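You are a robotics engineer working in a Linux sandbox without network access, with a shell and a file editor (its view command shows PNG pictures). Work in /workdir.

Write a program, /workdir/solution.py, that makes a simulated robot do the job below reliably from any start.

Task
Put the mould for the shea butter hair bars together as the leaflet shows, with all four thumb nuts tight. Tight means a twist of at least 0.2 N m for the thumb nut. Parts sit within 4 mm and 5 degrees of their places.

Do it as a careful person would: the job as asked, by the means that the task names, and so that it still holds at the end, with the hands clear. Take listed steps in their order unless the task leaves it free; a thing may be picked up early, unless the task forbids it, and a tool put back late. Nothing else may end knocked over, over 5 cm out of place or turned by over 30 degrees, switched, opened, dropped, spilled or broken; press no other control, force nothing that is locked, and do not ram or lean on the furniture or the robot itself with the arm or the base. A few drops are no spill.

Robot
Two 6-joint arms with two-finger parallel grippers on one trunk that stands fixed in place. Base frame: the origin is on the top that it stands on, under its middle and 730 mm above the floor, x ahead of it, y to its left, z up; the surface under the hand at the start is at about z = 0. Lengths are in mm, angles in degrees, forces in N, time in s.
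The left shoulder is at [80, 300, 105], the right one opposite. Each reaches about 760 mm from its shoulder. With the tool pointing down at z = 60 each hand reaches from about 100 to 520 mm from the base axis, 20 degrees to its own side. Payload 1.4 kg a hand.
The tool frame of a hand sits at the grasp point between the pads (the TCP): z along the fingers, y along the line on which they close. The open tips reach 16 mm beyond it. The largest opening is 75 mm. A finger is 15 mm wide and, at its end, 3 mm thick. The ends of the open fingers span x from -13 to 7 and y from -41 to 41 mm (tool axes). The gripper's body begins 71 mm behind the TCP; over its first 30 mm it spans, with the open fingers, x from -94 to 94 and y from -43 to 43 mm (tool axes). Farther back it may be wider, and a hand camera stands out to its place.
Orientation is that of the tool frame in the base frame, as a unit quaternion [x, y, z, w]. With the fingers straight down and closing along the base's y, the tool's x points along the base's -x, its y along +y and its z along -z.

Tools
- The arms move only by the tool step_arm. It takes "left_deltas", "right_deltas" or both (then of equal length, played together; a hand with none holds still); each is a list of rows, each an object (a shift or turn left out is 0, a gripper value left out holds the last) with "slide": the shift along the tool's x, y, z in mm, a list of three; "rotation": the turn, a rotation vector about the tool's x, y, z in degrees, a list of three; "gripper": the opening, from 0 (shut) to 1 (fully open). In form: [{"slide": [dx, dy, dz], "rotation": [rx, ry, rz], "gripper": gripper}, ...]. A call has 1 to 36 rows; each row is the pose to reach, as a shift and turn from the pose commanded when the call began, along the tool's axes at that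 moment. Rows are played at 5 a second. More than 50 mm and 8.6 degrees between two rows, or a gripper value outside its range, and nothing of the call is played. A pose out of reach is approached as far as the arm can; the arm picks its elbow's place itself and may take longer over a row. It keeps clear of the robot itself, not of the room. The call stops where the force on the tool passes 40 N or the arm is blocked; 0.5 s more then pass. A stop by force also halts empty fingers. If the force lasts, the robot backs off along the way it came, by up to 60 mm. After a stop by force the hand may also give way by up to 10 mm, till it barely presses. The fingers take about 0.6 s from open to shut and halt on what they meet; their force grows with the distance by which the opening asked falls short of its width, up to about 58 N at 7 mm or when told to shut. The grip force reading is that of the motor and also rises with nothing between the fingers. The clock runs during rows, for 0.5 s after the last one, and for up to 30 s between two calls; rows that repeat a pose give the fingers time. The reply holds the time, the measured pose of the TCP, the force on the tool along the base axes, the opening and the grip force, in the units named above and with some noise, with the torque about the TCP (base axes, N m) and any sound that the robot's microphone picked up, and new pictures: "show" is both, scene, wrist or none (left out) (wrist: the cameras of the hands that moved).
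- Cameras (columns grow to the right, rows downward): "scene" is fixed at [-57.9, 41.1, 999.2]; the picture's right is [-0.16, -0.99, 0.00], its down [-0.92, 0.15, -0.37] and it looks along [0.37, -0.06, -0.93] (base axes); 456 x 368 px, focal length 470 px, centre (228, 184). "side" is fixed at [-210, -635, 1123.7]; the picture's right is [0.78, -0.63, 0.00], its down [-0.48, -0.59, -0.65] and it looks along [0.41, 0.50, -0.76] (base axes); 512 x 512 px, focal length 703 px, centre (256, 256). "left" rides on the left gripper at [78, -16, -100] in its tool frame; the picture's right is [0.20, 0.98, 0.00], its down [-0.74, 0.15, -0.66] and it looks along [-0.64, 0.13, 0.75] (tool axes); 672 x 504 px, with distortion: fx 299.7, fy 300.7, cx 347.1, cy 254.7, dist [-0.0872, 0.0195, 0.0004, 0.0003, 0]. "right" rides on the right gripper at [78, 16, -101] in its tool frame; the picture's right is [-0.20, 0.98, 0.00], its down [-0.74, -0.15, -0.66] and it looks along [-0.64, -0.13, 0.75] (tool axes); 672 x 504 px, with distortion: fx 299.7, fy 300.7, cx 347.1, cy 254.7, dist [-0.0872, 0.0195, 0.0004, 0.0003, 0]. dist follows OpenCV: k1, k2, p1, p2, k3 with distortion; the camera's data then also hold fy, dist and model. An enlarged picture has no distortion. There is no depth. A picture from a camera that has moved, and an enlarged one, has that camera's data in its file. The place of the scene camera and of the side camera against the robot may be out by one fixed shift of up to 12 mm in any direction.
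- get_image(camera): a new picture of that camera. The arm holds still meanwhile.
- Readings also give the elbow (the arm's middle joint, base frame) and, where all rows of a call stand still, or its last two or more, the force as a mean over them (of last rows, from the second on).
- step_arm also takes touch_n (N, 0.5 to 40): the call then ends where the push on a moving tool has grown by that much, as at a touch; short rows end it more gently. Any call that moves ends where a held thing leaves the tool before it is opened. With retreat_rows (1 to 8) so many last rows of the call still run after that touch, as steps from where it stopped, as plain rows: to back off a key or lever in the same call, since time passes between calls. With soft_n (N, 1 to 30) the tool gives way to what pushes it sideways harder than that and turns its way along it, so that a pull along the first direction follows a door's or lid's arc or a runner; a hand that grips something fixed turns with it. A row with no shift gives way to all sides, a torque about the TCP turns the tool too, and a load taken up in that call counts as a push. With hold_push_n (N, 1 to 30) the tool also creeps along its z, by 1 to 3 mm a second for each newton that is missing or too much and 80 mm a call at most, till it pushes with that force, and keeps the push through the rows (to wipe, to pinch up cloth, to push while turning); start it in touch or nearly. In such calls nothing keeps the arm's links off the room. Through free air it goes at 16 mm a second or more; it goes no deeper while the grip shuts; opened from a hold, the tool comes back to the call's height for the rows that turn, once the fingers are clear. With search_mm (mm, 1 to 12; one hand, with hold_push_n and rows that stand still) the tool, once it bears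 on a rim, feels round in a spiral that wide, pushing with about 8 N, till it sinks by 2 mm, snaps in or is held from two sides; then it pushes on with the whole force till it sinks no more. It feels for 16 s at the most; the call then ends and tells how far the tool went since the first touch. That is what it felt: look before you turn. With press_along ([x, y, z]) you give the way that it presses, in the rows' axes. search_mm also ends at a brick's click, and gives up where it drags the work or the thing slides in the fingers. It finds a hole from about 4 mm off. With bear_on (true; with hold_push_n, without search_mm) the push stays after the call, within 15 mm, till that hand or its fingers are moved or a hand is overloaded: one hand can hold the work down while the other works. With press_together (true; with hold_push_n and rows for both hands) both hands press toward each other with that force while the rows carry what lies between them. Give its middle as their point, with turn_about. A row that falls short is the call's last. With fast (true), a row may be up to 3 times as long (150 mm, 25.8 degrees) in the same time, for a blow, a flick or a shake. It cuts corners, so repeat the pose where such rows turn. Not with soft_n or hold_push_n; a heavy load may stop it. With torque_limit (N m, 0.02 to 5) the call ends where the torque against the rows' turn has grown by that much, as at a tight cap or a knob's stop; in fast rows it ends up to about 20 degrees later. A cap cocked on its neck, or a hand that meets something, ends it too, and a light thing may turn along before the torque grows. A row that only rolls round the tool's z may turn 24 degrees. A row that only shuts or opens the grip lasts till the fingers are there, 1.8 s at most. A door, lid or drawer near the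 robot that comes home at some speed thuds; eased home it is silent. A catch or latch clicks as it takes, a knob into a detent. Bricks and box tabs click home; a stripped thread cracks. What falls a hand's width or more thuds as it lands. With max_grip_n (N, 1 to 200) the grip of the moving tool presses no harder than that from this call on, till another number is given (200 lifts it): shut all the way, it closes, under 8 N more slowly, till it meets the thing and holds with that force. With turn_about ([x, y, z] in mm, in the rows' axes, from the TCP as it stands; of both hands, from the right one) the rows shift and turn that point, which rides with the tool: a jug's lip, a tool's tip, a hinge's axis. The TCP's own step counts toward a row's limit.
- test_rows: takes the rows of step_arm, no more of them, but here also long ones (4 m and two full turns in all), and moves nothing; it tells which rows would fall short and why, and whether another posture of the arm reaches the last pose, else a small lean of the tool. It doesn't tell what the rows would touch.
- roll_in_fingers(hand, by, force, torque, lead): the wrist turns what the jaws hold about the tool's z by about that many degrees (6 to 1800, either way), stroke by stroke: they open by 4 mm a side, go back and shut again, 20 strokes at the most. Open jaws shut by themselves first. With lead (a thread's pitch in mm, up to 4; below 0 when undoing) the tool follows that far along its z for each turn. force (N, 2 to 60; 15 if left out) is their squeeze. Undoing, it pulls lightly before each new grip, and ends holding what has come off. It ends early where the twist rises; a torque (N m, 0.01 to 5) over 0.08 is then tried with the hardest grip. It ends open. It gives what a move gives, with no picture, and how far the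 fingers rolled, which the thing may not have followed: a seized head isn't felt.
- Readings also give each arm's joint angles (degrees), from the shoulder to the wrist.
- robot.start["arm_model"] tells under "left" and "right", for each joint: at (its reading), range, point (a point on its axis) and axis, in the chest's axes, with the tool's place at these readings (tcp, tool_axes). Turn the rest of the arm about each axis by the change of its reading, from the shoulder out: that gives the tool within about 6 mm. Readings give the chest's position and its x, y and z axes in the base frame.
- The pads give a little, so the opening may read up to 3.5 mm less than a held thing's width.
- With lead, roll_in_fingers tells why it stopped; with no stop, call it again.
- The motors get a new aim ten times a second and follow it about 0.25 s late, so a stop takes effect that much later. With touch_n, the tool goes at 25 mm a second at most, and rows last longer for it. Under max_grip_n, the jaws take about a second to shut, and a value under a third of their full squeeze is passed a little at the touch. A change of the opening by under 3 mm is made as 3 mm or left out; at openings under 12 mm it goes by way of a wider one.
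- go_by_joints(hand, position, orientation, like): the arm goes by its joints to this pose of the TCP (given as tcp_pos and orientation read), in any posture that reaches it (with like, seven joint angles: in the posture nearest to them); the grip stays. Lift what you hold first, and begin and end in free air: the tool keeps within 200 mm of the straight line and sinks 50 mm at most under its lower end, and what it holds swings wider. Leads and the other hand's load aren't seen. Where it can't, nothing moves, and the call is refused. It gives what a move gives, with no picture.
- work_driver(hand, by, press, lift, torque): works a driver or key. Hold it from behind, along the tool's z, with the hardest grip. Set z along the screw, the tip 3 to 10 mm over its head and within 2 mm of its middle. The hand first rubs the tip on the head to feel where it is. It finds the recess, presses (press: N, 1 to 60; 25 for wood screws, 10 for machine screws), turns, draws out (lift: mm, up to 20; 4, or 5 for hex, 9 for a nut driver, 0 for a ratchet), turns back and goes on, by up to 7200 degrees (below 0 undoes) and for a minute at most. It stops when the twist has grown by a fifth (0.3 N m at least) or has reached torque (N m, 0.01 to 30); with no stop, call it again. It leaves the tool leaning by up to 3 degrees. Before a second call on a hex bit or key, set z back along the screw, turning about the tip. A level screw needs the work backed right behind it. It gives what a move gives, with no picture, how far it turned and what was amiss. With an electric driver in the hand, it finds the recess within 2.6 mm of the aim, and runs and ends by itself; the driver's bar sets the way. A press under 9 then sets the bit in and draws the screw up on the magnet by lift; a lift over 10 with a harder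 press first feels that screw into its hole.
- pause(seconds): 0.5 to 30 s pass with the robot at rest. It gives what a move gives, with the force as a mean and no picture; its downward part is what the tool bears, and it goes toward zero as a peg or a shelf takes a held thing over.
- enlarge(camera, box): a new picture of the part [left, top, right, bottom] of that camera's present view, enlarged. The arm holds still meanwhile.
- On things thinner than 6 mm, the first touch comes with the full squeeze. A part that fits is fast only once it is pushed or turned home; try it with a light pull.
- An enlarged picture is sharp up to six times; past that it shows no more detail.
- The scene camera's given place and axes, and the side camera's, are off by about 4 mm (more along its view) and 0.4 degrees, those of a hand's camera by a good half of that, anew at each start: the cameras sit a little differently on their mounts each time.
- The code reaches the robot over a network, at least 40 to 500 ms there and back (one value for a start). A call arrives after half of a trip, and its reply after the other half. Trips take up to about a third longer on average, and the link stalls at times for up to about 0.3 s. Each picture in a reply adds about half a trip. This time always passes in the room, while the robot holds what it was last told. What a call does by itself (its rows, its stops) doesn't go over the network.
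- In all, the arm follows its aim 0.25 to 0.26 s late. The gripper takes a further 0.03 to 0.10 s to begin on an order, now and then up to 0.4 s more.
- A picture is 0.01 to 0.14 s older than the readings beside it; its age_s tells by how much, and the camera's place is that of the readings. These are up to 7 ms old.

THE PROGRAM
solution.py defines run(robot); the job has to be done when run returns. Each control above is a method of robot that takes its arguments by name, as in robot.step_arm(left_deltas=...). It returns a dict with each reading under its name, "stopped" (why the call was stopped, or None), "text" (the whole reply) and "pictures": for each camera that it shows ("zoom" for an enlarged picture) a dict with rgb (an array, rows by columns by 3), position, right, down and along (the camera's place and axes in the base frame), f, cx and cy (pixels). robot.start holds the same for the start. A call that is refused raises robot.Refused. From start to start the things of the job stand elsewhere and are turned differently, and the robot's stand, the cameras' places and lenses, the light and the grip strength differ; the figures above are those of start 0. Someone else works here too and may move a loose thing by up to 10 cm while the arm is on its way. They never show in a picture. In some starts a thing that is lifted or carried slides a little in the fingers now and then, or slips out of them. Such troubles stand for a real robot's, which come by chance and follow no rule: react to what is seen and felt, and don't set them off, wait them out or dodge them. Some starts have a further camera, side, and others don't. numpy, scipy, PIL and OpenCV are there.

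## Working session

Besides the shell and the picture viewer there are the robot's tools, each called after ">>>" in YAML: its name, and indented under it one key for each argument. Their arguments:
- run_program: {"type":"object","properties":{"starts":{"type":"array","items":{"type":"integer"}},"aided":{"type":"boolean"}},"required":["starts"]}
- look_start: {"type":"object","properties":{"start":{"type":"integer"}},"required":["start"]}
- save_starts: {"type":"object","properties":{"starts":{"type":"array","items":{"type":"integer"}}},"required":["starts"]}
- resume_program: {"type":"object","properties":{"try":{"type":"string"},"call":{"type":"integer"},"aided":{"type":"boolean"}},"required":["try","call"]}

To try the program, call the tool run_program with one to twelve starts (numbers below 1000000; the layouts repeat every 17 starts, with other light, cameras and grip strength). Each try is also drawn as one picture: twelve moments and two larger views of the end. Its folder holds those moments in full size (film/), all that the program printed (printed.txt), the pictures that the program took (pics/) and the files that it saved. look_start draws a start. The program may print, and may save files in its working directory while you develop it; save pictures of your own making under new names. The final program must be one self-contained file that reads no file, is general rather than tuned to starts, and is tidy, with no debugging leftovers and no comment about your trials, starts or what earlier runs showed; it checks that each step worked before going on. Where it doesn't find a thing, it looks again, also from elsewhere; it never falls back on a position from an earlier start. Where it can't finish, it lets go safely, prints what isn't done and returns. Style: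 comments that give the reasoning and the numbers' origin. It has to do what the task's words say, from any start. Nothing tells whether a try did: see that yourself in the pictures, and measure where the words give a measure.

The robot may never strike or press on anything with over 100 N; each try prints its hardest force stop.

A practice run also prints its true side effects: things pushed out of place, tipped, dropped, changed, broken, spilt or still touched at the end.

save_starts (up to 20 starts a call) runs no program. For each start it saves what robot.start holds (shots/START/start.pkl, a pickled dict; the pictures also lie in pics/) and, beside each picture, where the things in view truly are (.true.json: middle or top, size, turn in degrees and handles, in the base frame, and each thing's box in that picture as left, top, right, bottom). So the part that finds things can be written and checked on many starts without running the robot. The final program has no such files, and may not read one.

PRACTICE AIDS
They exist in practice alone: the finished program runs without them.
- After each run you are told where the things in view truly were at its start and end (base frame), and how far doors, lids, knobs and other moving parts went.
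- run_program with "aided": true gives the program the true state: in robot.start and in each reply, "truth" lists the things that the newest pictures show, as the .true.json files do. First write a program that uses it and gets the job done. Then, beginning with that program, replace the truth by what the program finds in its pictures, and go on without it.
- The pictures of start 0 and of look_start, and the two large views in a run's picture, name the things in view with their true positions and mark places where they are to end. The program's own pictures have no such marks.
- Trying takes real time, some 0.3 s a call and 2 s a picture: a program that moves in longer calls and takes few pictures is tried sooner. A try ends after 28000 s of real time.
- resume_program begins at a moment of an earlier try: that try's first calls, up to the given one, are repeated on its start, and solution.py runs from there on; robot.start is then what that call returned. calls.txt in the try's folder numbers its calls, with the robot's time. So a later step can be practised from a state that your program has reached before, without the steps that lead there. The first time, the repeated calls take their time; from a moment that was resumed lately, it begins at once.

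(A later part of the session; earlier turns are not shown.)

```bash
cd /workdir; cat src/e_arm.py
```

```text
# ----------------------------------------------------------------------------------------------
# One arm: where it truly is, the room that it takes, and how to move it in spite of its friction.
# ----------------------------------------------------------------------------------------------
FULLY_OPEN = 75.0
FINGER_TIP = 16.0
# A finger's cross-section, measured on pictures: tool z, least x, greatest x, thickness.
FINGER = np.array([(16, -6.6, 7.3, 2.8), (-12, -26.6, 7.8, 7.2), (-54, -56.5, 8.6, 24), (-70, -75, 10, 25)])


def finger_balls():
    """Balls (x, y, z, radius) that fill the finger at +y when the hand is shut."""
    balls = []
    for z in (14.3, 10, 5, -1, -8, -17, -28, -42, -59):
        low, high, thick = [np.interp(-z, -FINGER[:, 0], FINGER[:, i]) for i in (1, 2, 3)]
        balls += [(x, thick / 2, z, thick / 2) for x in np.linspace(low + thick / 2, high - thick / 2, 4)]
    return np.array(balls)


def finger_solids(side):
    """A finger for the hand's own camera, a little larger all round, so that its outline is not taken for a part's."""
    levels = [[(x, side * y, z + 1.5 * (z > 0)) for x in (low - 1.5, high + 1.5) for y in (-1, thick + 1.5)]
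              for z, low, high, thick in FINGER]
    return stacked([hull_planes(levels[0] + levels[1]), hull_planes(levels[1] + levels[2] + levels[3])])


FINGER_BALLS, FINGER_SOLIDS = finger_balls(), {side: finger_solids(side) for side in (-1, 1)}
# The gripper's body from 71 mm behind the TCP, its camera's bracket, and the motor on the roll axis at x = -44.
BODY_BALLS = np.array([(x, y, -91, 22) for x in (-72, -40, -8) for y in (-60, -20, 20, 60)]
                      + [(-87, y, -78, 9) for y in (-30, 0, 30)]
                      + [(35, 0, -115, 24), (-44, 0, -135, 45)], float)
CAMERA_RADIUS, LINK_BALLS = 22.0, 13
BODY_SOLID = box_planes((-94, -80, -140), (13, 80, -61))[None]


def hand_balls(opening):
    finger = FINGER_BALLS + (0, opening / 2, 0, 0)
    return np.vstack([finger, finger * (1, -1, 1, 1), BODY_BALLS])


# A joint's true angle is its reading plus four terms: an offset, a sag per 300 mm of lever arm, and a give and a
# play under the motor's pull. The fifth row is the shift and tilt of the arm's foot. The guesses and their spreads
# come from comparing the readings with the hand's pictures.
ARM_ERRORS = np.array([[0, 0.5, 0.2, 0, 0, 0], [0, 0.2, 0, 1.6, 1.1, 0], [-0.1, -0.03, -0.04, -0.1, -0.1, -0.03],
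                       [-0.14, 0, 0, -0.03, -0.06, -0.03], [0, 0, -0.5, 0, -1, 0]])
ARM_SPREADS = np.array([[0.9, 0.7, 0.6, 1.9, 1.7, 2.5], [0, 0.4, 0.4, 1, 1, 0.3], [0.05, 0.02, 0.03, 0.05, 0.05, 0.04],
                        [0.07, 0.01, 0.01, 0.05, 0.06, 0.05], [4.5, 4.5, 2, 0.25, 0.45, 0]])
UNEXPLAINED = np.array([0.8, 0.8, 0.8, 0.2, 0.2, 0.2])    # what those terms leave; it changes over some 150 mm
# A moving joint trails its aim by a friction band that widens with the load; apart from that it hangs off its aim
# by a bias. Per joint: band, band per 300 mm of lever arm, bias, bias per 300 mm. They are learnt as the arm moves.
TRAIL = np.array([[0.7, 0, 0, 0], [0.45, 1.05, 0, 0], [0.5, 0.7, 0, 0], [1.25, 0.3, 0, 0], [1.15, 0.3, 0, 0], [1.05, 0, 0, 0]])


class Arm:
    """A member of the filter like a frame: its slots hold the joints' errors, and the tool's frame rides on it."""

    def __init__(self, robot, world, name):
        self.robot, self.world, self.name = robot, world, name
        self.kinematics = Kinematics(robot.start["arm_model"][name], np.array(robot.start["chest position"]))
        self.errors, self.slots = ARM_ERRORS, world.enrol(self, ARM_SPREADS.ravel())
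        self.foot = pose((*self.kinematics.base, 0))
        self.trail, self.trail_doubt = TRAIL.copy(), np.tile(np.diag([0.3, 0.3, 0.3, 0.3]) ** 2, (6, 1, 1))
        self.aim, self.aim_known, self.held = self.kinematics.zero, False, None
        self.note(robot.start)
        self.tool = Frame(world, self, np.eye(4), UNEXPLAINED)
        picture = robot.start["pictures"][name]
        self.camera = Frame(world, self.tool, inverse(self.read_pose) @ camera_pose(picture), [1.5, 1.5, 3, 0.16, 0.16, 0.16])
        self.first_view = View(picture, self.camera)
        outline = Thing(world, name)    # the open fingers in the first picture tell how the camera sits on its mount
        outline.put(self.tool, np.eye(4), np.zeros(6))
        measure(world, self.first_view, [outline])
        TRACE("say", f"mount {self.camera.local[:3, 3]} match {outline.match:.2f}")  # DBG
        self.post = self.aside()    # where it waits while the other arm works
        world.arms.append(self)

    # Where it is
    def note(self, reply):
        """Takes in the readings. The TCP's is finer (0.1 mm) than the joints' (0.04 degrees), so both are used."""
        self.reply, self.opening = reply, reply[self.name + "_width"]
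        position = np.array(reply[self.name + "_tcp_pos"])
        turn = Rotation.from_quat(reply[self.name + "_orientation"]).as_rotvec(degrees=True)
        self.read_pose = pose(position, turn)
        q = np.array(reply[self.name + "_joint angles"])[Kinematics.REAL]
        J = jacobian(self.kinematics.chain(q), position)[:3]
        miss = position - self.kinematics.forward(q)[:3, 3]
        self.reading = q + J.T @ np.linalg.solve(J @ J.T + (0.1 / 0.04) ** 2 * np.eye(3), miss)
        lead = np.clip(self.aim - self.reading, -5, 5)
        self.terms = np.array([np.ones(6), self.levers(q), lead, np.tanh(lead / 0.25)])
        self.correct(self.errors, np.zeros(self.errors.size))

    def levers(self, q):
        """The lever arm of the hand's weight about each joint, in units of 300 mm."""
        T, points, axes = self.kinematics.chain(q)
        weight = T[..., :3, :3] @ (-30, 0, -100) + T[..., :3, 3]
        return -cross(axes, weight[..., None, :] - points)[..., 2] / 300

    def state(self):
        return self.errors

    def correct(self, errors, by):
        self.errors = errors + by.reshape(errors.shape)
        self.q = self.reading + (self.errors[:4] * self.terms).sum(0)
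        self.stand = self.foot @ pose(self.errors[4, :3], self.errors[4, 3:]) @ shifted(np.eye(4), -self.foot[:3, 3])
        self.links = self.chain(self.q)

    def chain(self, q):
        T, points, axes = self.kinematics.chain(q)
        return self.stand @ T, apply(self.stand, points), axes @ self.stand[:3, :3].T

    def pose(self):
        return self.links[0]

    def motion(self):
        G = np.zeros((6, len(self.world.doubt)))
        J = jacobian(self.links, np.zeros(3)) * np.c_[[1, 1, 1] + [math.radians(1)] * 3]
        G[:, self.slots] = np.hstack([J * term for term in self.terms] + [own_motion(self.foot)])
        return G

    def posture(self, T):
        """The true joint angles for a tool pose, or for a stack of them."""
        return self.kinematics.solve(inverse(self.stand) @ T @ inverse(self.tool.local))

    def tool_at(self, q):
        return self.chain(q)[0] @ self.tool.local

    def as_read(self, q):
        return q - self.errors[0] - self.errors[1] * self.levers(q)

    def leeway(self, q):
        """Degrees to the nearest end of a joint's range; -99 out of reach. A nearly straight elbow counts as one."""
        q = self.as_read(q)
        low = np.maximum(self.kinematics.low, [-180, -180, 28, -180, 0, -180])
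        return np.nan_to_num(np.minimum(q - low, self.kinematics.high - q).min(-1), nan=-99)

    def balls(self, q, opening, extra=np.zeros((0, 4))):
        """Centres and radii of balls that fill the hand, further balls in the tool's frame, and the arm's links."""
        T, points, _ = self.chain(q)
        hand = np.vstack([hand_balls(opening), (*self.camera.local[:3, 3] - 7 * UP, CAMERA_RADIUS), extra])
        shares = np.array([0.25, 0.5, 0.75, 1])[:, None]
        links = [points[..., i:i + 1, :] * (1 - shares) + points[..., i + 1:i + 2, :] * shares for i in (1, 2, 3)]
        centres = np.concatenate([apply(T @ self.tool.local, hand[:, :3])] + links + [points[..., 5:, :]], -2)
        return centres, np.r_[hand[:, 3], np.full(LINK_BALLS, 48.0)]

    def hides(self, camera, points):
        eye = camera.pose()[:3, 3]
        rays = (points - eye) / np.linalg.norm(points - eye, axis=1)[:, None]
        if camera is not self.camera:
            centres, radii = self.balls(self.q, self.opening)
            along = rays @ (centres - eye).T
            return ((along > 0) & (along < np.linalg.norm(points - eye, axis=1)[:, None] + radii)
                    & (((centres - eye) ** 2).sum(1) - along ** 2 < (radii + 4) ** 2)).any(1)
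        back = inverse(self.tool.pose())
        eye, far = apply(back, eye), apply(back, eye + 400 * rays)
        out = blocked(eye, far, BODY_SOLID)
        for side, solids in FINGER_SOLIDS.items():
            jaw = np.array([0, side * self.opening / 2, 0])
            out |= blocked(eye - jaw, far - jaw, solids)
        return out

    def view(self, points=None):
        """A picture from the hand's camera; of these points (base frame), an enlarged one."""
        if points is None:
            return View(self.robot.get_image(camera=self.name)["pictures"][self.name], self.camera)
        whole = self.first_view
        pixels, size = whole.project(apply(inverse(self.camera.pose()), points)), np.array([whole.width, whole.height])
        half = np.clip(np.ptp(pixels, axis=0) / 2 + 8, size / 10, size / 2)    # no more than five times
        middle = np.clip((pixels.min(0) + pixels.max(0)) / 2, half, size - half)
        box = np.r_[middle - half, middle + half].round().astype(int).tolist()
        return View(self.robot.enlarge(camera=self.name, box=box)["pictures"]["zoom"], self.camera)

    # How it moves
    def moved(self, reply, way):
        """Takes in a reply after a way of so many mm. What the model leaves unexplained fades and is drawn anew."""
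        for arm in self.world.arms:    # an arm at rest creeps by millimetres
            arm.note(reply)
        kept, slots = math.exp(-way / 150), self.tool.slots
        self.tool.local = blend(np.eye(4), self.tool.local, kept)
        self.world.doubt[slots, :] *= kept
        self.world.doubt[:, slots] *= kept
        self.tool.loosen(UNEXPLAINED * math.sqrt(1.12 - kept ** 2))
        TRACE("move", self)  # DBG

    def regain(self):
        """Rows count from the commanded pose, which no reading tells. go_by_joints sets it to a known one."""
        if not self.aim_known:
            aim = self.within_range(self.reading)
            T = self.kinematics.forward(aim)
            reply = self.robot.go_by_joints(hand=self.name, position=T[:3, 3].tolist(),
                                            orientation=Rotation.from_matrix(T[:3, :3]).as_quat().tolist())
            self.aim, self.aim_known = aim, True
            self.moved(reply, 5)

    def within_range(self, aims):
        """The robot cuts an aim off about a degree before the end of a joint's range."""
        return np.clip(aims, self.kinematics.low + 1.4, self.kinematics.high - 1.4)

    def deltas(self, aims, opening):
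        """The rows that lead from the first of these aims through the others."""
        poses = self.kinematics.forward(aims)
        steps = inverse(poses[0]) @ poses[1:]
        grip = {} if opening is None else {"gripper": min(1.0, opening / FULLY_OPEN)}
        return {self.name + "_deltas": [{"slide": step[:3, 3].tolist(), "rotation": turn.tolist(), **grip}
                                        for step, turn in zip(steps, turn_of(steps))]}

    def allowed(self, postures, opening):
        """Whether the robot would go through these postures; it keeps a wide berth of its own body."""
        self.regain()
        high = self.drawn_in(postures[0][0] * self.kinematics.signs[0], 300, 250)
        aims = np.vstack([np.linspace(self.aim, high, 8), np.linspace(high, self.as_read(postures[0]), 6)[1:-1],
                          self.as_read(np.array(postures))])
        try:
            text = self.robot.test_rows(**self.deltas(self.within_range(aims), opening))["text"]
        except self.robot.Refused:
            return True
        return "short" not in text or "other arm" in text    # the true way there keeps clear of the other arm

    def play(self, aims, opening=None, **options):
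        """Sends the motors through these aims, a row each, with rows put between where a step would be refused."""
        rows, stride = [self.aim], 3 if options.get("fast") else 1
        for aim in self.within_range(np.array(aims)):
            distance, angle = gap(self.kinematics.forward(rows[-1]), self.kinematics.forward(aim))
            rows += list(np.linspace(rows[-1], aim, 2 + int(max(distance / 47, angle / 8.1) / stride))[1:])
        for first in range(1, len(rows), 36):
            part = np.array(rows[first - 1:first + 36])
            reply = self.robot.step_arm(**self.deltas(part, opening), **options)
            distance, angle = gap(*self.kinematics.forward(part[[0, -1]]))
            self.aim = part[-1]
            if reply["stopped"] or "short" in reply["text"]:
                self.interrupted(reply, distance + 2 * angle)
                raise Stopped(f"the {self.name} arm stopped: {reply['stopped'] or 'it fell short'}")
            self.moved(reply, distance + 2 * angle)

    def interrupted(self, reply, way):
        """After a call that ended by itself, the aim is about where the arm is."""
        self.aim, self.aim_known = np.array(reply[self.name + "_joint angles"])[Kinematics.REAL], False
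        self.moved(reply, way)

    def trail_terms(self, q, senses):
        levers = self.levers(q)
        return np.stack([senses, senses * np.abs(levers), np.ones_like(levers), levers], -1)

    def aims_for(self, q, senses):
        """The aims at which the joints, moving in these senses (0: at rest), come to be at q."""
        return self.as_read(q) + (self.trail_terms(q, senses) * self.trail).sum(-1)

    def follow(self, path, opening=None, free=True, **options):
        """Goes through these postures, a row each. Every moving joint is aimed ahead by its friction band; at the
        end the aims go back to the middle of the bands, where friction holds the joints still."""
        path = np.vstack([self.q, path])
        steps = np.diff(path, axis=0)
        senses = np.sign(steps) * (np.abs(steps) > 0.02 * np.abs(steps).max(1)[:, None]) * (np.abs(steps).sum(0) > 0.12)
        aims = self.aims_for(path[1:], senses)
        self.play([self.aims_for(path[0], 0.8 * senses[0]), *aims, aims[-1], self.aims_for(path[-1], np.zeros(6))],
                  opening, **options)
        last_run = (steps * np.cumprod((senses == senses[-1])[::-1], axis=0)[::-1]).sum(0)
        TRACE("follow", self, path[-1], senses[-1], last_run)  # DBG
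        if free:
            self.learn(path[-1], senses[-1], (np.abs(last_run) > 0.8) & (senses[-1] != 0))

    def learn(self, goal, senses, moved):
        """Corrects the bands and biases of the joints that moved by how far from their goal they stopped."""
        terms, misses, aims = self.trail_terms(goal, senses), goal - self.q, self.aims_for(goal, senses)
        for j in np.flatnonzero(moved & (np.abs(misses) < 1.5) & (self.within_range(aims) == aims)):
            doubt = self.trail_doubt[j] + 0.05 ** 2 * np.eye(4)
            gain = doubt @ terms[j] / (terms[j] @ doubt @ terms[j] + 0.15 ** 2)    # joints stop 0.15 degrees apart
            self.trail[j] += gain * misses[j]
            self.trail_doubt[j] = doubt - np.outer(gain, terms[j] @ doubt)

    def go(self, postures, step=36.0, opening=None, free=True):
        """Goes by the joints through these postures, step mm (or a sixth as many degrees) a row, and eases to a stop."""
        path = [self.q]
        for i, q in enumerate(postures):
            distance, angle = gap(self.tool_at(path[-1]), self.tool_at(q))
            rows = max(distance, 5 * angle, 6 * np.abs(q - path[-1]).max()) / step
            shares = np.linspace(0, 1, 2 + int(rows))[1:]
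            if i == len(postures) - 1:
                shares = np.r_[shares[:-1], 1 - np.array([0.45, 0.15, 0]) * shares[0]]
            path += list(path[-1] + shares[:, None] * (q - path[-1]))
        self.follow(path[1:], opening, free)

    def straight(self, T, step=12.0, opening=None, free=True):
        start = self.tool.pose()
        shares = np.linspace(0, 1, 2 + int(gap(start, T)[0] / step))[1:]
        postures = self.posture(np.array([blend(start, T, share) for share in shares]))
        if np.isnan(postures).any():
            raise Trouble(f"out of the {self.name} arm's reach")
        self.go(postures, 1.05 * step, opening, free)

    def nudge(self, by):
        """Turns joints by a fraction of a degree. They would stick and then jump, so they are swung to and fro
        about the goal, less each time; that leaves them within about 0.15 degrees of it."""
        q, senses = self.q + by, np.sign(by)
        swings = np.repeat([1.45, -1.28, 1.14, -1.0, 0.85], 2)
        self.play([self.aims_for(q, swing * senses) for swing in (*swings, 0)])
        TRACE("say", f"nudge {by[3:].round(2).tolist()} left {(q - self.q).round(2).tolist()} trail {self.trail[3:].round(2).tolist()}")  # DBG
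        self.learn(q, np.zeros(6), senses != 0)

    def grip(self, opening, force=200, relax=False):
        """Moves the fingers; a force of 200 is no limit. With relax, the arm first stops pushing on what it holds."""
        aim = self.aims_for(self.q, np.zeros(6)) if relax else self.aim
        self.play([aim] * (4 if force == 200 else 6), opening, max_grip_n=force)

    def drawn_in(self, bearing, radius=240.0, height=190.0):
        """A posture with the hand close to the arm's base and high enough to carry any part over all others."""
        turned = flat_pose(*self.kinematics.base, 0, bearing)
        return self.kinematics.solve(turned @ pose((radius, 0, height), (0, 162, 0)))

    def aside(self, bearing=95.0, *place):
        """Drawn in and turned by so much toward the arm's own side."""
        return self.drawn_in(bearing * np.sign(self.kinematics.base[1]), *place)


def camera_pose(picture):
    return pose(picture["position"], turn_of(np.c_[picture["right"], picture["down"], picture["along"]]))
```

```bash
cd /workdir; cat src/f_find.py src/g_plan.py
```

```text
# ----------------------------------------------------------------------------------------------
# Finding a thing whose place is not known.
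# ----------------------------------------------------------------------------------------------
HALF_TURN = flat_pose(0, 0, 0, 180)


def at_rest(kind, turn=(0, 0, 0)):
    """The pose of a thing that is turned like this and rests on the table with its middle over the origin."""
    shape, T = SHAPES[kind], pose(turn=turn)
    return shifted(T, np.abs(T[2, :3]) @ shape.size / 2 * UP - T[:3, :3] @ shape.middle)


def top_face(kind, rest):
    """Of the face that shows most from above: its middle, points on its rim, the rim's way and its outward
    normal at each, and the face's two sizes."""
    shape = SHAPES[kind]
    axis = int(np.argmax(np.abs(rest[2, :3]) / shape.size))
    (a, b), (u, v) = np.delete(shape.size, axis), np.delete(rest[:3, :3], axis, 1).T
    middle = apply(rest, shape.middle) + rest[:3, axis] * math.copysign(shape.size[axis] / 2, rest[2, axis])
    if kind == "nut" and axis == 2:
        outward = np.array([math.cos(t) * u + math.sin(t) * v for t in np.radians(np.arange(0, 360, 30))])
        return middle, middle + a / 2 * outward, cross(UP, outward), outward, (a, b)
    rim = [(middle + side * out * far / 2 + share * way * length, way, side * out)
           for way, length, out, far in ((u, a, v, b), (v, b, u, a)) for side in (-1, 1)
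           for share in np.linspace(-0.5, 0.5, 2 * int(np.clip(length / 25, 2, 7)) + 1)[1::2]]
    return (middle, *np.transpose(rim, (1, 0, 2)), (a, b))


def sweep(world, view, kind, rest, low, high):
    """Lays a thing's top face all over this stretch of the table, at all turns. Returns (score, pose) for the
    places where its colour is inside and not outside and there are edges along its rim, the best first."""
    middle, rim, ways, outward, sizes = top_face(kind, rest)
    colour, back = SHAPES[kind].colour, inverse(view.camera.pose())
    points = np.vstack([rim, rim + 4 * ways, rim - min(8, min(sizes) / 3) * outward, rim + 8 * outward]).astype(np.float32)
    step = float(np.clip(min(sizes) / 2.5, 8, 16))
    turn_step = min(360.0, math.degrees(step / (max(sizes) / 2)))
    places = np.stack(np.meshgrid(*[np.arange(a, b, step) for a, b in zip(low, high)]), -1).reshape(-1, 2)
    seen = apply(back, np.c_[places, np.zeros(len(places))] + middle)
    keep = view.shows(seen, -20)
    scale = view.focal[0] / np.median(seen[keep, 2]) if keep.any() else 1.0
    maps = view.maps([colour], max(1.5, 0.6 * step * scale))
    places = places[keep & (look_up(maps, DIRECTIONS, np.clip(view.project(seen), 12, (view.width - 12, view.height - 12))) > 0.25)]
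    yaws = [0] if kind == "nut" and rest[2, 2] ** 2 > 0.5 else np.arange(0, 180 if abs(rest[2, :3]).max() > 0.99 else 360, turn_step)
    tries = np.array([(x, y, yaw) for yaw in yaws for x, y in places], np.float32).reshape(-1, 3)

    def score(some):
        flat = (points[:, 0] + 1j * points[:, 1]) * np.exp(1j * np.radians(some[:, 2:])) + some[:, :1] + 1j * some[:, 1:2]
        where = np.stack([flat.real, flat.imag, np.broadcast_to(points[:, 2], flat.shape)], -1)
        on, ahead, inside, outside = np.split(view.project(apply(back, where)), 4, 1)
        edges = look_up(maps, (direction_bin(ahead - on) + DIRECTIONS // 2) % DIRECTIONS, on).mean(1)
        inside, outside = look_up(maps, DIRECTIONS, inside).mean(1), look_up(maps, DIRECTIONS, outside).mean(1)
        return inside * (2 * edges + (0 if colour == "grey" else 1 - outside))

    def best_apart(distance, most):
        scores = np.concatenate([score(tries[i:i + 4000]) for i in range(0, len(tries), 4000)])
        order, chosen = np.argsort(-scores)[:3000], []
        while len(order) and len(chosen) < most:
            chosen.append(order[0])
            order = order[np.linalg.norm(tries[order, :2] - tries[order[0], :2], axis=1) > distance]
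        return tries[chosen], scores[chosen]

    if not len(tries):
        return []
    for share in (0.5, 0.25):
        tries = np.repeat(best_apart(2 * share * step, 60)[0], 40, 0)
        tries = tries + share * world.random.normal(size=tries.shape) * (step, step, turn_step * (len(yaws) > 1))
        maps = view.maps([colour], max(1.5, 0.6 * share * step * scale))
    return [(s, flat_pose(x, y, 0, yaw) @ rest) for (x, y, yaw), s in zip(*best_apart(0.8 * min(sizes) + 5, 30))]


def taken(world, view, T, shape):
    """Whether a thing with this pose would be inside or behind one that is known already."""
    middle = apply(T, shape.middle)
    for other in world.present():
        inside = np.abs(apply(inverse(other.pose()), middle) - other.shape.middle) < other.shape.size / 2 + (5, 5, 12)
        if inside.all():
            return True
    return world.hidden(view, (middle + np.abs(T[2, :3]) @ shape.size / 2 * UP)[None])[0]


def face_grooves(world, view, thing):
    """Turns a wall round if the picture has the grooves' mouths along the other edge of its top. They differ in
    colour from the top beside them; plain wood does not. Returns whether it turned the wall."""
    notches = np.array(thing.shape.notches)
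    rows = np.array([notches * (side, side, 1) + (x, 0, 0.2) for side in (1, -1) for x in (0, -9, 9)])
    where = apply(thing.pose(), rows)
    seen = apply(inverse(view.camera.pose()), where)
    clear = (view.shows(seen) & ~world.hidden(view, where.reshape(-1, 3)).reshape(rows.shape[:2])).reshape(2, 3, -1).all(1)
    if not clear.any(1).all():
        return False
    logs = np.log(view.read(view.smooth, view.project(seen)) + 10).reshape(2, 3, -1, 3)
    contrast = np.linalg.norm(logs[:, 0] - logs[:, 1:].mean(1), axis=-1)
    own, other = (contrast * clear).sum(1) / clear.sum(1)
    TRACE("grooves", thing.kind, own, other)  # DBG
    if other > 1.5 * own + 0.03:
        thing.turn_round()
        return True
    return False


def find(world, view, thing, riders, rests, low, high):
    """Searches the picture for a thing between these corners of the table, and checks the likeliest places with
    the whole shape and what rides on it. Returns whether it was found."""
    for member in [thing] + riders:
        member.known = False
    guesses = [guess for rest in rests for guess in sweep(world, view, thing.kind, rest, low, high)]
    guesses = [T for _, T in sorted(guesses, key=lambda g: -g[0]) if not taken(world, view, T, thing.shape)][:5]
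    saved, best, best_state = world.save(), 0.5, None    # wrong places score below 0.45, right ones above 0.6
    for T in guesses:
        for turned in (T, T @ HALF_TURN) if riders else (T,):
            thing.lie(turned, 5, 4)
            for rider in riders:
                rider.known = True
            measure(world, view, [thing] + riders)
            if thing.agrees() and thing.shape.notches and face_grooves(world, view, thing):
                measure(world, view, [thing])
            seen = [t for t in [thing] + riders if t.in_view()]
            quality = np.mean([t.match * min(1.0, t.fill / 0.7) for t in seen]) if thing.agrees() else 0
            TRACE("guess", thing.kind, thing.pose(), thing.count, thing.match, thing.fill, quality)  # DBG
            if quality > best:
                best, best_state = quality, world.save()
            world.restore(saved)
        if best > 0.7:
            break
    world.restore(best_state or saved)
    for member in [thing] + riders:
        member.known = best_state is not None
    return thing.known


def whole_view(robot, name, camera):
    """A fixed camera's picture at twice its size, put together from four enlarged quarters."""
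    height, width = robot.start["pictures"][name]["rgb"].shape[:2]
    tiles = [[robot.enlarge(camera=name, box=[left, top, left + width // 2, top + height // 2])["pictures"]["zoom"]
              for left in (0, width // 2)] for top in (0, height // 2)]
    return View({**tiles[0][0], "rgb": np.vstack([np.hstack([tile["rgb"] for tile in row]) for row in tiles])}, camera)


# ----------------------------------------------------------------------------------------------
# Planning: how a hand can take a part, and by which way it goes.
# ----------------------------------------------------------------------------------------------
CARRY_HEIGHT = 108.0    # 20 mm above a nut that stands on its stud
CARRY_MARGIN = 18.0     # the arm cuts corners by about that much
# Where the fingertips go on a part: along it, and above its underside. On a cross divider they stay on the tab,
# above the long divider, or beside the tab, in the cell between that divider and the wall.
FINGER_PLACES = {"wall": [(x, 25) for x in (0, 20, -20, 45, -45)], "end": [(x, 29) for x in (0, 16, -16)],
                 "long": [(x, 28) for x in (20, -20)], "cross": [(0, 47), (24, 32), (-24, 32)],
                 "bar": [(x, 3) for x in (0, 18, -18, 36, -36)], "nut": [(0, 3)]}
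PAD_X = -2.0    # the middle of a finger's width, 7 mm up from its tip


class Grasps:
    """The tool's poses in a part's frame: across its thickness, either way round, upright or leaning along it."""

    def __init__(self, kind):
        size, rows = SHAPES[kind].size, []
        for yaw, lean, (along, height) in itertools.product(range(0, 360, 20 if kind == "nut" else 180),
                                                            range(-50, 41, 10), FINGER_PLACES[kind]):
            G = flat_pose(0, 0, 0, yaw) @ pose(turn=(0, 180 - lean, 0))
            *tips, pad = apply(G, [(x, 0, FINGER_TIP) for x in (*FINGER[0, 1:3], PAD_X)])
            G = shifted(G, (along - pad[0], -pad[1], height - min(tip[2] for tip in tips)))
            outside = np.maximum(np.abs(apply(G, BODY_BALLS[:, :3]) - SHAPES[kind].middle) - size / 2, 0)
            if (np.linalg.norm(outside, axis=1) - BODY_BALLS[:, 3]).min() < 8:    # the gripper's body would meet the part
                continue
            # A positive lean brings the hand's camera down, from where it judges distances less well.
            cost = (lean / (18 if lean > 0 else 30)) ** 2 + (7 * along / size[0]) ** 2
            rows.append((G, cost, size[2] - height + 8, kind != "nut" or lean == 0))
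        # rise: up to where the tips are 8 mm over the part. final: a nut has to be held straight to be turned.
        self.poses, self.costs, self.rises, self.final = [np.array(column) for column in zip(*rows)]


GRASPS = {kind: Grasps(kind) for kind in FINGER_PLACES}


def hull_points(shape):
    """Points at most 20 mm apart on and in the boxes that a thing takes up."""
    return np.vstack([middle + np.array(list(itertools.product(*[np.linspace(-h, h, 2 + int(h / 10)) for h in half])))
                      for middle, half in shape.room])


class Room:
    """All that one arm has to keep clear of, as boxes. For planning, the other arm is taken to be at its post."""

    def __init__(self, arm, without=(), loaded=True, planning=False):
        self.arm, world = arm, arm.world
        boxes = [(pose((0, 0, 500)), (28, 28, 500))]    # the camera's pole
        for other in world.arms:
            boxes.append((pose((*other.kinematics.base, 0)), (36, 100, 8)))    # the plate that it stands on
            if other is not arm:
                q = other.post if planning else other.q
                links = other.balls(q, 0)[0][-LINK_BALLS::2]
                boxes += [(pose(centre), (48, 48, 48)) for centre in [(*other.kinematics.base, 60), *links]]
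                boxes.append((other.tool_at(q) @ pose((0, 0, -70)), (105, 90, 95)))    # its hand
        boxes += [(thing.pose() @ pose(middle), half) for thing in world.present()
                  if thing not in without and thing is not arm.held for middle, half in thing.shape.room]
        backs = inverse(np.array([T for T, _ in boxes])).astype(np.float32)
        self.turns, self.shifts = backs[:, :3, :3].reshape(-1, 3).T, backs[:, :3, 3].ravel()
        self.halves = np.array([half for _, half in boxes], np.float32).ravel()
        self.load = np.zeros((0, 4))
        if arm.held and loaded:
            points = apply(arm.held.local, hull_points(arm.held.shape))
            self.load = np.c_[points, np.zeros(len(points))]

    def distances(self, points):
        """From each point to the nearest box."""
        squares = []
        for some in np.array_split(points.reshape(-1, 3).astype(np.float32), points.size // 3000 + 1):
            outside = np.maximum(np.abs(some @ self.turns + self.shifts) - self.halves, 0) ** 2
            squares.append((outside[:, 0::3] + outside[:, 1::3] + outside[:, 2::3]).min(1))
        return np.sqrt(np.concatenate(squares)).reshape(points.shape[:-1])

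    def clearance(self, q, opening):
        """For each posture, three gaps: from the arm with its load to the boxes, from the hand with its load to
        the arm's own foot, shoulder and upper arm, and down to the table."""
        centres, radii = self.arm.balls(q, opening, self.load)
        hand, points = centres[..., :-LINK_BALLS, None, :], self.arm.chain(q)[1]
        foot, shoulder, elbow = points[..., 0, :], points[..., 1, :], points[..., 2, :]
        own = np.stack([foot - 30 * UP, foot] + [shoulder + share * (elbow - shoulder) for share in (0, 0.15, 0.3)], -2)
        # The radii are those within which the robot refuses to move its hand, as test_rows tells them.
        own = np.linalg.norm(hand - own[..., None, :, :], axis=-1) - (52, 52, 53, 34, 30)
        return ((self.distances(centres) - radii).min(-1), (own.min(-1) - radii[:-LINK_BALLS]).min(-1),
                (centres[..., 2] - radii).min(-1))

    def strain(self, q, opening):
        """What each posture costs: nothing well inside the joints' ranges and far from all things, infinity at them."""
        leeway = self.arm.leeway(q)
        costs, fit = np.full(leeway.shape, np.inf), leeway > 2
        if fit.any():
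            things, own, _ = self.clearance(q[fit], opening)
            sums = 6 * ramp(leeway[fit], 9, 2) ** 2 + 6 * ramp(things, 10, 0) ** 2 + 12 * ramp(own, 20, -25) ** 2
            costs[fit] = np.where((things > 0.5) & (own > -25), sums, np.inf)
        return costs

    def costs(self, kind, tools, rise):
        """What each of these tool poses on a part costs, if the hand has to stay straight for rise mm above it."""
        postures = self.arm.posture(np.array([tools, shifted(tools, np.multiply.outer(rise, UP))]))
        postures[:, self.arm.leeway(postures).min(0) <= 2] = np.nan
        reach = np.linalg.norm(tools[..., :2, 3] - self.arm.kinematics.base, axis=-1)    # friction shows more far out
        return self.strain(postures, SHAPES[kind].size[1] + 6).max(0) + (reach / 400) ** 4

    def column(self, T, opening):
        """Postures above a tool pose, 15 mm apart, up to the height for carrying. They go straight up as far as may
        be: higher up the wrist cannot keep the tool upright, and beside the shoulder the hand has to move outward."""
        arm, postures = self.arm, []
        leans, outs = np.array(list(itertools.product((0, 2, 4, 7, 11), (0, 6, 14, 24, -6, -14)))).T
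        while len(postures) < 16:
            outward = unit((T[:3, 3] - (*arm.kinematics.base, 0)) * (1, 1, 0))
            options = np.array([pose(T[:3, 3] + 15 * UP + out * outward, lean * cross(outward, UP)) @ shifted(T, -T[:3, 3])
                                for lean, out in zip(leans, outs)])
            q = arm.posture(options)
            things, own, height = np.nan_to_num(self.clearance(q, opening))
            costs = (np.maximum(4 - arm.leeway(q), 0) ** 2 + np.maximum(12 - own, 0) / 4 + 2 * np.maximum(3 - things, 0)
                     + leans / 8 + np.abs(outs) / 8 * (1 if postures else 4))
            best = np.argmin(costs)
            if arm.leeway(q[best]) < 0:
                break
            T = options[best]
            postures.append(q[best])
            if height[best] > CARRY_HEIGHT:
                break
        if not postures:
            raise Trouble(f"the {arm.name} arm has no room to rise there")
        return postures

    def way(self, goal, opening):
        """Postures that lead from where the arm is to the goal: straight by the joints, or else with the base's turn
        made first or last, or with the hand drawn in. If none of these is free, the best one is bent until it is."""
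        arm, ends = self.arm, np.array([self.arm.q, goal])
        wanted = np.minimum(CARRY_MARGIN, np.min(self.clearance(ends, opening), 1) - 1)

        def lack(vias):
            path = np.array([ends[0], *vias, goal])
            samples = np.vstack([np.linspace(a, b, 2 + int(np.abs(b - a).max() / 2)) for a, b in zip(path, path[1:])])
            return (wanted - np.min(self.clearance(samples, opening), 1)).max()

        ways = [[], [np.r_[goal[0], arm.q[1:]]], [np.r_[arm.q[0], goal[1:]]]]
        for place in ((240, 190), (300, 250), (220, 270)):
            first, last = [np.r_[arm.drawn_in(q[0] * arm.kinematics.signs[0], *place)[:5], q[5]] for q in ends]
            ways += [[(first + last) / 2], [first], [last], [first, last]]
        best, least = None, np.inf
        for attempt in range(len(ways) + 200):
            if attempt < len(ways):
                vias = ways[attempt]
            else:
                vias = np.array([best[0], best[-1]]) if len(best) else np.linspace(*ends, 4)[1:3]
                vias = arm.within_range(vias + arm.world.random.normal(size=(2, 6)) * arm.world.random.uniform(2, 14))
            lacking = lack(vias)
            if lacking < least:
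                best, least = vias, lacking
            if least <= 0:
                break
        if least > 12:
            raise Trouble(f"the {arm.name} arm has no free way")
        return [*best, goal]

    def opening_for(self, kind, T):
        """An opening that leaves the fingers as much room toward the part as toward its neighbours, 3 to 9 mm a side."""
        narrow = SHAPES[kind].size[1] + 6
        fingers = hand_balls(narrow)[:2 * len(FINGER_BALLS)]
        gap_then = (self.distances(apply(T, fingers[:, :3])) - fingers[:, 3]).min()
        return max(14.0, narrow + float(np.clip(gap_then - 3, 0, 12)))
```

```bash
cd /workdir; cat src/h_survey.py; cat dev_head.py r_full.py build.sh
```

```text
# ----------------------------------------------------------------------------------------------
# The bench: the things on it, and looking for them.
# ----------------------------------------------------------------------------------------------
TABLE = (-120, -800), (760, 950)                  # the corners of all that the arms could reach
BACK = (380, -800), (760, 950)                    # an easel cannot stand nearer, among the arms and the work
IN_RACK = [0.8, 0.4, 0.2, 1.2, 0.2, 0.4]          # a part's play in its slot
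# Bearing and radius of the hands while the fixed cameras look. Behind the robot they hide least; what they do
# hide shows in one of the other stances.
STANCES = [(140, 400), (95, 240), (30, 200)]
# Points that span the room over the base in which the parts go in.
WORK_ROOM = np.array(list(itertools.product((-120, 0, 120), (-75, 0, 75), (0, 130))))


class Bench:
    def __init__(self, robot):
        self.robot, self.world = robot, World()
        self.arms = [Arm(robot, self.world, name) for name in ("left", "right")]
        self.cameras = {name: Frame(self.world, None, camera_pose(picture), [8, 8, 10, 0.45, 0.45, 0.45])
                        for name, picture in robot.start["pictures"].items() if name in ("scene", "side")}
        self.leaflets = [Thing(self.world, "leaflet") for _ in range(2)]    # another job's leaflet stands beside ours
        self.block, self.base = Thing(self.world, "block"), Thing(self.world, "base")
        self.parts = [Thing(self.world, kind) for kind, _ in RACK]
        for part, (_, slot) in zip(self.parts, RACK):
            part.put(self.block, slot, IN_RACK)
        self.parts += [Thing(self.world, kind) for kind in ["wall"] * 2 + ["bar"] * 2 + ["nut"] * 4]
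        self.overview, self.watched = None, None

    def riders(self, thing):
        return [part for part in self.parts if part.parent is thing]

    def missing(self):
        return [t for t in [self.block, self.base] + self.parts if not t.known and t.parent is None]

    def rise(self, arm):
        """Lifts a hand, with what it holds, to the height for carrying."""
        arm.regain()
        room = Room(arm)
        if room.clearance(arm.q, arm.opening)[2] < CARRY_HEIGHT - 12:
            arm.go(room.column(arm.tool.pose(), arm.opening))

    def travel(self, arm, goal, opening=None):
        self.rise(arm)
        arm.go(Room(arm).way(goal, max(arm.opening, opening or 0)), opening=opening)

    def other(self, arm):
        return self.arms[arm is self.arms[0]]

    def withdraw(self, arm, goal):
        """Sends an arm to wait in this posture, with its fingers nearly shut. Returns whether it had to move."""
        away = np.abs(goal - arm.q).max() > 8
        if away:
            self.travel(arm, goal, 14)
        return away

    def lookout(self, arm):
        """A posture from which a hand's camera overlooks the mould while the other arm works there. The working
        hand's own camera sees too little of the base, past the part that it holds, to judge how far off it is."""
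        room, middle, lens = Room(arm, planning=True), self.base.middle(), arm.first_view

        def costs(q):
            cameras, balls = arm.tool_at(q) @ arm.camera.local, arm.balls(q, 0)[0]
            seen = apply(inverse(cameras), apply(self.base.pose(), WORK_ROOM))
            # The shut fingers stand in the picture like a roof, with its ridge 60 px above the middle.
            across, down = np.moveaxis(lens.project(seen) - lens.centre, -1, 0)
            unseen = np.max([abs(across) - 295, abs(down) - 225, np.minimum(down + 75, 175) - abs(across)], (0, 2))
            rays, links = middle - cameras[:, :3, 3], balls[:, -LINK_BALLS:] - cameras[:, None, :3, 3]
            far = np.linalg.norm(rays, axis=1)
            in_sight = np.einsum("nij,nj->ni", links, rays / far[:, None]) > 0.85 * np.linalg.norm(links, axis=2)
            things, own, height = room.clearance(q, 0)
            to_mould, to_other = [np.linalg.norm(balls[..., :2] - point, axis=2).min(1)
                                  for point in (middle[:2], self.other(arm).kinematics.base)]
            faults = (np.maximum(unseen, 0) / 60 + in_sight.any(1) + ramp(things, 70, 0) * 3 + ramp(own, 30, 0)
                      + ramp(height, 150, 0) * 6 + ramp(arm.leeway(q), 8, 0) + ramp(to_mould, 300, 0) ** 2 * 6
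                      + ramp(to_other, 570, 300) ** 2 * 3 + ramp(-rays[:, 2] / far, 0.45, 0) ** 2 * 4)
            return 10 * faults + (far / 500) ** 2 + (((q - arm.aside(30)) / 200) ** 2).sum(1)

        tries, spread = arm.aside(30)[None], np.array([45, 20, 20, 30, 40, 70])
        for count in (1500, 1500, 1000, 600, 400):
            tries = np.repeat(tries, count // len(tries), 0)
            tries = arm.within_range(tries + spread * self.world.random.normal(size=tries.shape))
            tries, spread = tries[np.argsort(costs(tries))[:20]], spread / 2
        return tries[0]

    def choose_posts(self):
        """Chooses where each arm waits, anew if the mould has been moved."""
        if self.watched is None or max(gap(self.watched, self.base.pose())) > 25:
            self.watched = self.base.pose()
            for arm in self.arms:
                arm.post = self.lookout(arm)

    def park(self):
        """The first move, made before anything is known: up and inward, which is away from all that stands here."""
        for arm in self.arms:
            arm.regain()
            arm.go([np.r_[arm.drawn_in(arm.q[0] * arm.kinematics.signs[0])[:5], arm.q[5]], arm.aside(STANCES[0][0])])

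    def find_missing(self, view, low, high):
        for thing in self.missing():
            find(self.world, view, thing, self.riders(thing), [at_rest(thing.kind)], low, high)
        TRACE("view", self, view, "find")  # DBG

    def survey(self):
        """Looks for all that is not known: with the fixed cameras first, then with each hand's all round its arm."""
        for stance in STANCES:
            for arm in self.arms:
                self.withdraw(arm, arm.aside(*stance))
            for name, camera in self.cameras.items():
                view = whole_view(self.robot, name, camera)
                if self.overview is None:
                    self.overview = view
                    for leaflet in self.leaflets:
                        find(self.world, view, leaflet, [], [at_rest("leaflet", (LEAFLET_SLOPE, 0, 0))], *BACK)
                        leaflet.known &= leaflet.pose()[0, 2] < -0.7    # a leaflet faces the robot
                else:
                    measure(self.world, view, self.world.present())
                self.find_missing(view, *TABLE)
                if not self.missing():
                    return
        for arm, other in (self.arms, self.arms[::-1]):
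            self.withdraw(other, other.aside())
            for bearing in math.copysign(1, arm.kinematics.base[1]) * np.arange(-60, 101, 40):
                turned = flat_pose(*arm.kinematics.base, 0, bearing)
                self.travel(arm, arm.posture(turned @ pose((210, 0, 160), (0, 178, 0))))
                view, middle = self.look(arm), apply(turned, (320, 0, 0))[:2]
                self.find_missing(view, middle - 240, middle + 240)
                if not self.missing():
                    return
        raise Hopeless("not found: " + ", ".join(NAMES[t.kind] for t in self.missing()))

    def look_at_load(self, arm, view):
        """If what a hand holds has slid in the fingers, takes that in."""
        world, part = self.world, arm.held
        saved, before = world.save(), part.local
        part.loosen([6, 0, 6, 0, 6, 0])
        measure(world, view, [part])
        distance, angle = gap(before, part.local)
        TRACE("say", f"in hand {distance:.1f} mm {angle:.1f} deg, match {part.match:.2f}")  # DBG
        if not part.agrees() or (distance < 2 and angle < 2):
            world.restore(saved)
        part.loosen([0.3, 0.02, 0.3, 0.02, 0.3, 0.02])

    def look(self, arm):
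        """Measures all that a hand's camera shows."""
        view = arm.view()
        if arm.held:
            self.look_at_load(arm, view)
        measure(self.world, view, [t for t in self.world.present() if t.kind != "leaflet"])
        TRACE("view", self, view, arm.name)  # DBG
        return view

    def sight(self, arm, thing):
        """Measures a thing with a hand's camera. If someone has moved it, looks for it: close by, then within
        the 100 mm that it may have gone and as far again as it is long, then all over the bench."""
        view = self.look(arm)
        if most_agree(thing.family()):
            return
        loose = thing.parent or thing
        loose.shove(8, 5)
        measure(self.world, view, loose.family())
        TRACE("view", self, view, "again")  # DBG
        if most_agree(thing.family()):
            return
        middle = loose.middle()[:2]
        find(self.world, view, loose, self.riders(loose), [at_rest(loose.kind)], middle - 150, middle + 150)
        TRACE("view", self, view, "refind")  # DBG
        raise Trouble(f"the {loose.kind} is not where it was")

    def check(self, arm, part):
        """Measures the mould and a part on or over it with the cameras of both hands. Returns whether one picture
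        shows both where they are thought to be: only that proves how they stand to each other."""
        watcher, mould = self.other(arm), [t for t in self.base.family() if t is not part]
        own = arm.view()
        if arm.held:
            self.look_at_load(arm, own)
        watched = watcher.view(apply(self.base.pose(), WORK_ROOM))
        watcher.tool.loosen([2, 2, 2, 0.4, 0.4, 0.4])
        saved = self.world.save()
        for doubt in (0, 1):
            arm.tool.loosen(doubt * np.array([8, 8, 8, 1.5, 1.5, 1.5]))
            self.base.shove(4 * doubt, 2 * doubt)
            seen = []
            for view in (watched, own):
                measure(self.world, view, mould + [part])
                TRACE("view", self, view, "own" if view is own else "watch")  # DBG
                seen.append((most_agree(mould), part.agrees()))
            if (True, True) in seen:
                return True
            self.world.restore(saved)
        if not seen[0][0]:
            self.sight(watcher, self.base)
        return False
import gc, pickle, os, time, sys, traceback, io
LOG=[]; DEV={'calls':0,'t':0,'f':None,'on':False,'replies':[],'t0':time.time(),'limit':6300}
np.set_printoptions(precision=1,suppress=True,linewidth=200)
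class Rec:
    def __init__(s,robot): s.robot=robot; s.start=robot.start; s.Refused=robot.Refused
    def __getattr__(s,name):
        f=getattr(s.robot,name)
        def call(**k):
            if time.time()-DEV['t0']>DEV['limit']: print('WALL LIMIT'); raise SystemExit
            r=f(**k); DEV['calls']+=1; DEV['t']=r.get('time_s',DEV['t'])
            if name in('get_image','enlarge'):
                for p in r['pictures'].values(): p['ordinal']=sum(x[0] in('get_image','enlarge') for x in DEV['replies'])
            DEV['replies'].append((name,k,{a:b for a,b in r.items() if a!='pictures'}))
            if r.get('stopped') or 'sound' in r['text'] or 'heard' in r['text'] or name not in('step_arm','get_image','enlarge','go_by_joints'): TRACE('say',name+' -> '+' | '.join(l for l in r['text'].split('\n') if not l.startswith(('left_','right_','chest','time_s'))))
            return r
        return call
class Pk(pickle.Pickler):
    def persistent_id(s,o):
        if isinstance(o,Rec): return ('robot',)
        if isinstance(o,Shape): return ('shape',[k for k,v in SHAPES.items() if v is o][0])
        if isinstance(o,type) and globals().get(o.__name__) is o and o.__module__==Rec.__module__: return ('class',o.__name__)
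def dump(o,name):
    with open(name,'wb') as f: Pk(f).dump(o)
def undump(name,robot=None):
    class U(pickle.Unpickler):
        def persistent_load(s,p): return robot if p[0]=='robot' else SHAPES[p[1]] if p[0]=='shape' else globals()[p[1]]
    return U(open(name,'rb')).load()
def TRACE(tag,*a):
    if not DEV['on']:
        LOG.append((tag,)+a); return
    if DEV['f'] is None: DEV['f']=open('log.txt','w')
    if tag=='say': print('%4d %6.1f'%(DEV['calls'],DEV['t']),*a,file=DEV['f'],flush=True)
    elif tag=='view':
        gc.collect(); b,v,name=a; im=v.rgb.copy(); m=getattr(v,'marks',None)
        if name in('find','refind'):
            th=b.world.present(); keep=[(t.count,t.match,t.fill) for t in th]; judge(b.world,v,th); m=v.marks
            for t,k in zip(th,keep): t.count,t.match,t.fill=k
        if name in('watch','own'): DEV.setdefault('keep',[]).append((DEV['calls'],name,v.ordinal,v.focal,v.centre,v.dist,v.camera.pose(),[(t.kind,t.pose(),t.match) for t in v.all],[(a.name,a.q.copy(),a.tool.local.copy(),a.opening) for a in b.arms],~b.world.arms[0].hides(v.camera,m.where) if 0 else None))
        if m is not None:
            for u,f in zip(m.pixels[m.on_edge],m.found[m.on_edge]): cv2.circle(im,(int(u[0]*16),int(u[1]*16)),12,(0,255,0) if f>.5 else (255,0,0),-1,cv2.LINE_AA,4)
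        cv2.imwrite('o%04d%s.jpg'%(DEV['calls'],name[0] if name in('watch','again','refind') else ''),im[...,::-1],[cv2.IMWRITE_JPEG_QUALITY,88])
        TRACE('say','  view',name,' '.join('%s%d/%d/%d'%(t.kind[:2],t.count,100*t.match,100*t.fill) for t in b.world.present() if t.count and (t in m.things or t in getattr(v,'all',()))))
    elif tag=='checkpoint':
        ov=a[0].overview; 
        if ov is not None: ov.kept={}; ov.marks=None; sm=ov.smooth; ov.smooth=None
        for arm in a[0].arms: arm.first_view.smooth=None; arm.first_view.rgb=None
        if ov is not None: ov.smooth=sm
    elif tag in('move','follow'):
        s=a[0]; LOG.append((tag,s.name,DEV['calls'],s.reading.copy(),s.aim.copy(),s.q.copy(),s.reply[s.name+'_contact_force'],s.reply[s.name+'_moment'])+a[1:])
def restore_job(name,robot=None):
    j=undump(name,robot)
    if j.overview is not None: j.overview.smooth=cv2.GaussianBlur(j.overview.rgb.astype(np.float32),(0,0),0.7)
    return j
def save(): pickle.dump((LOG,DEV['replies'],DEV.get('keep')),open('log.pkl','wb'))
def dev_run(robot,body):
    DEV['on']=True; pickle.dump({k:v for k,v in robot.start.items() if k!='pictures'},open('start.pkl','wb'))
    try: body(Rec(robot))
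    except SystemExit: print('exit')
    except Exception: print(traceback.format_exc()[-600:]); TRACE('say',traceback.format_exc())
    finally: save(); print('calls',DEV['calls'],'time',DEV['t'],'cpu %.0f'%time.process_time())
def run(robot):
    def body(robot):
        j=Job(robot)
        try:
            j.park(); j.assemble()
        except (Hopeless,Trouble) as e: print(e); TRACE('say','HOPELESS',e)
        j.finish()
    dev_run(robot,body)
#!/bin/bash
# usage: build.sh file...   (dev build)
cd /workdir; cat src/a_*.py dev_head.py src/[b-z]_*.py "$@" > solution.py; python3 -m py_compile solution.py && echo built $(wc -l < solution.py)
```

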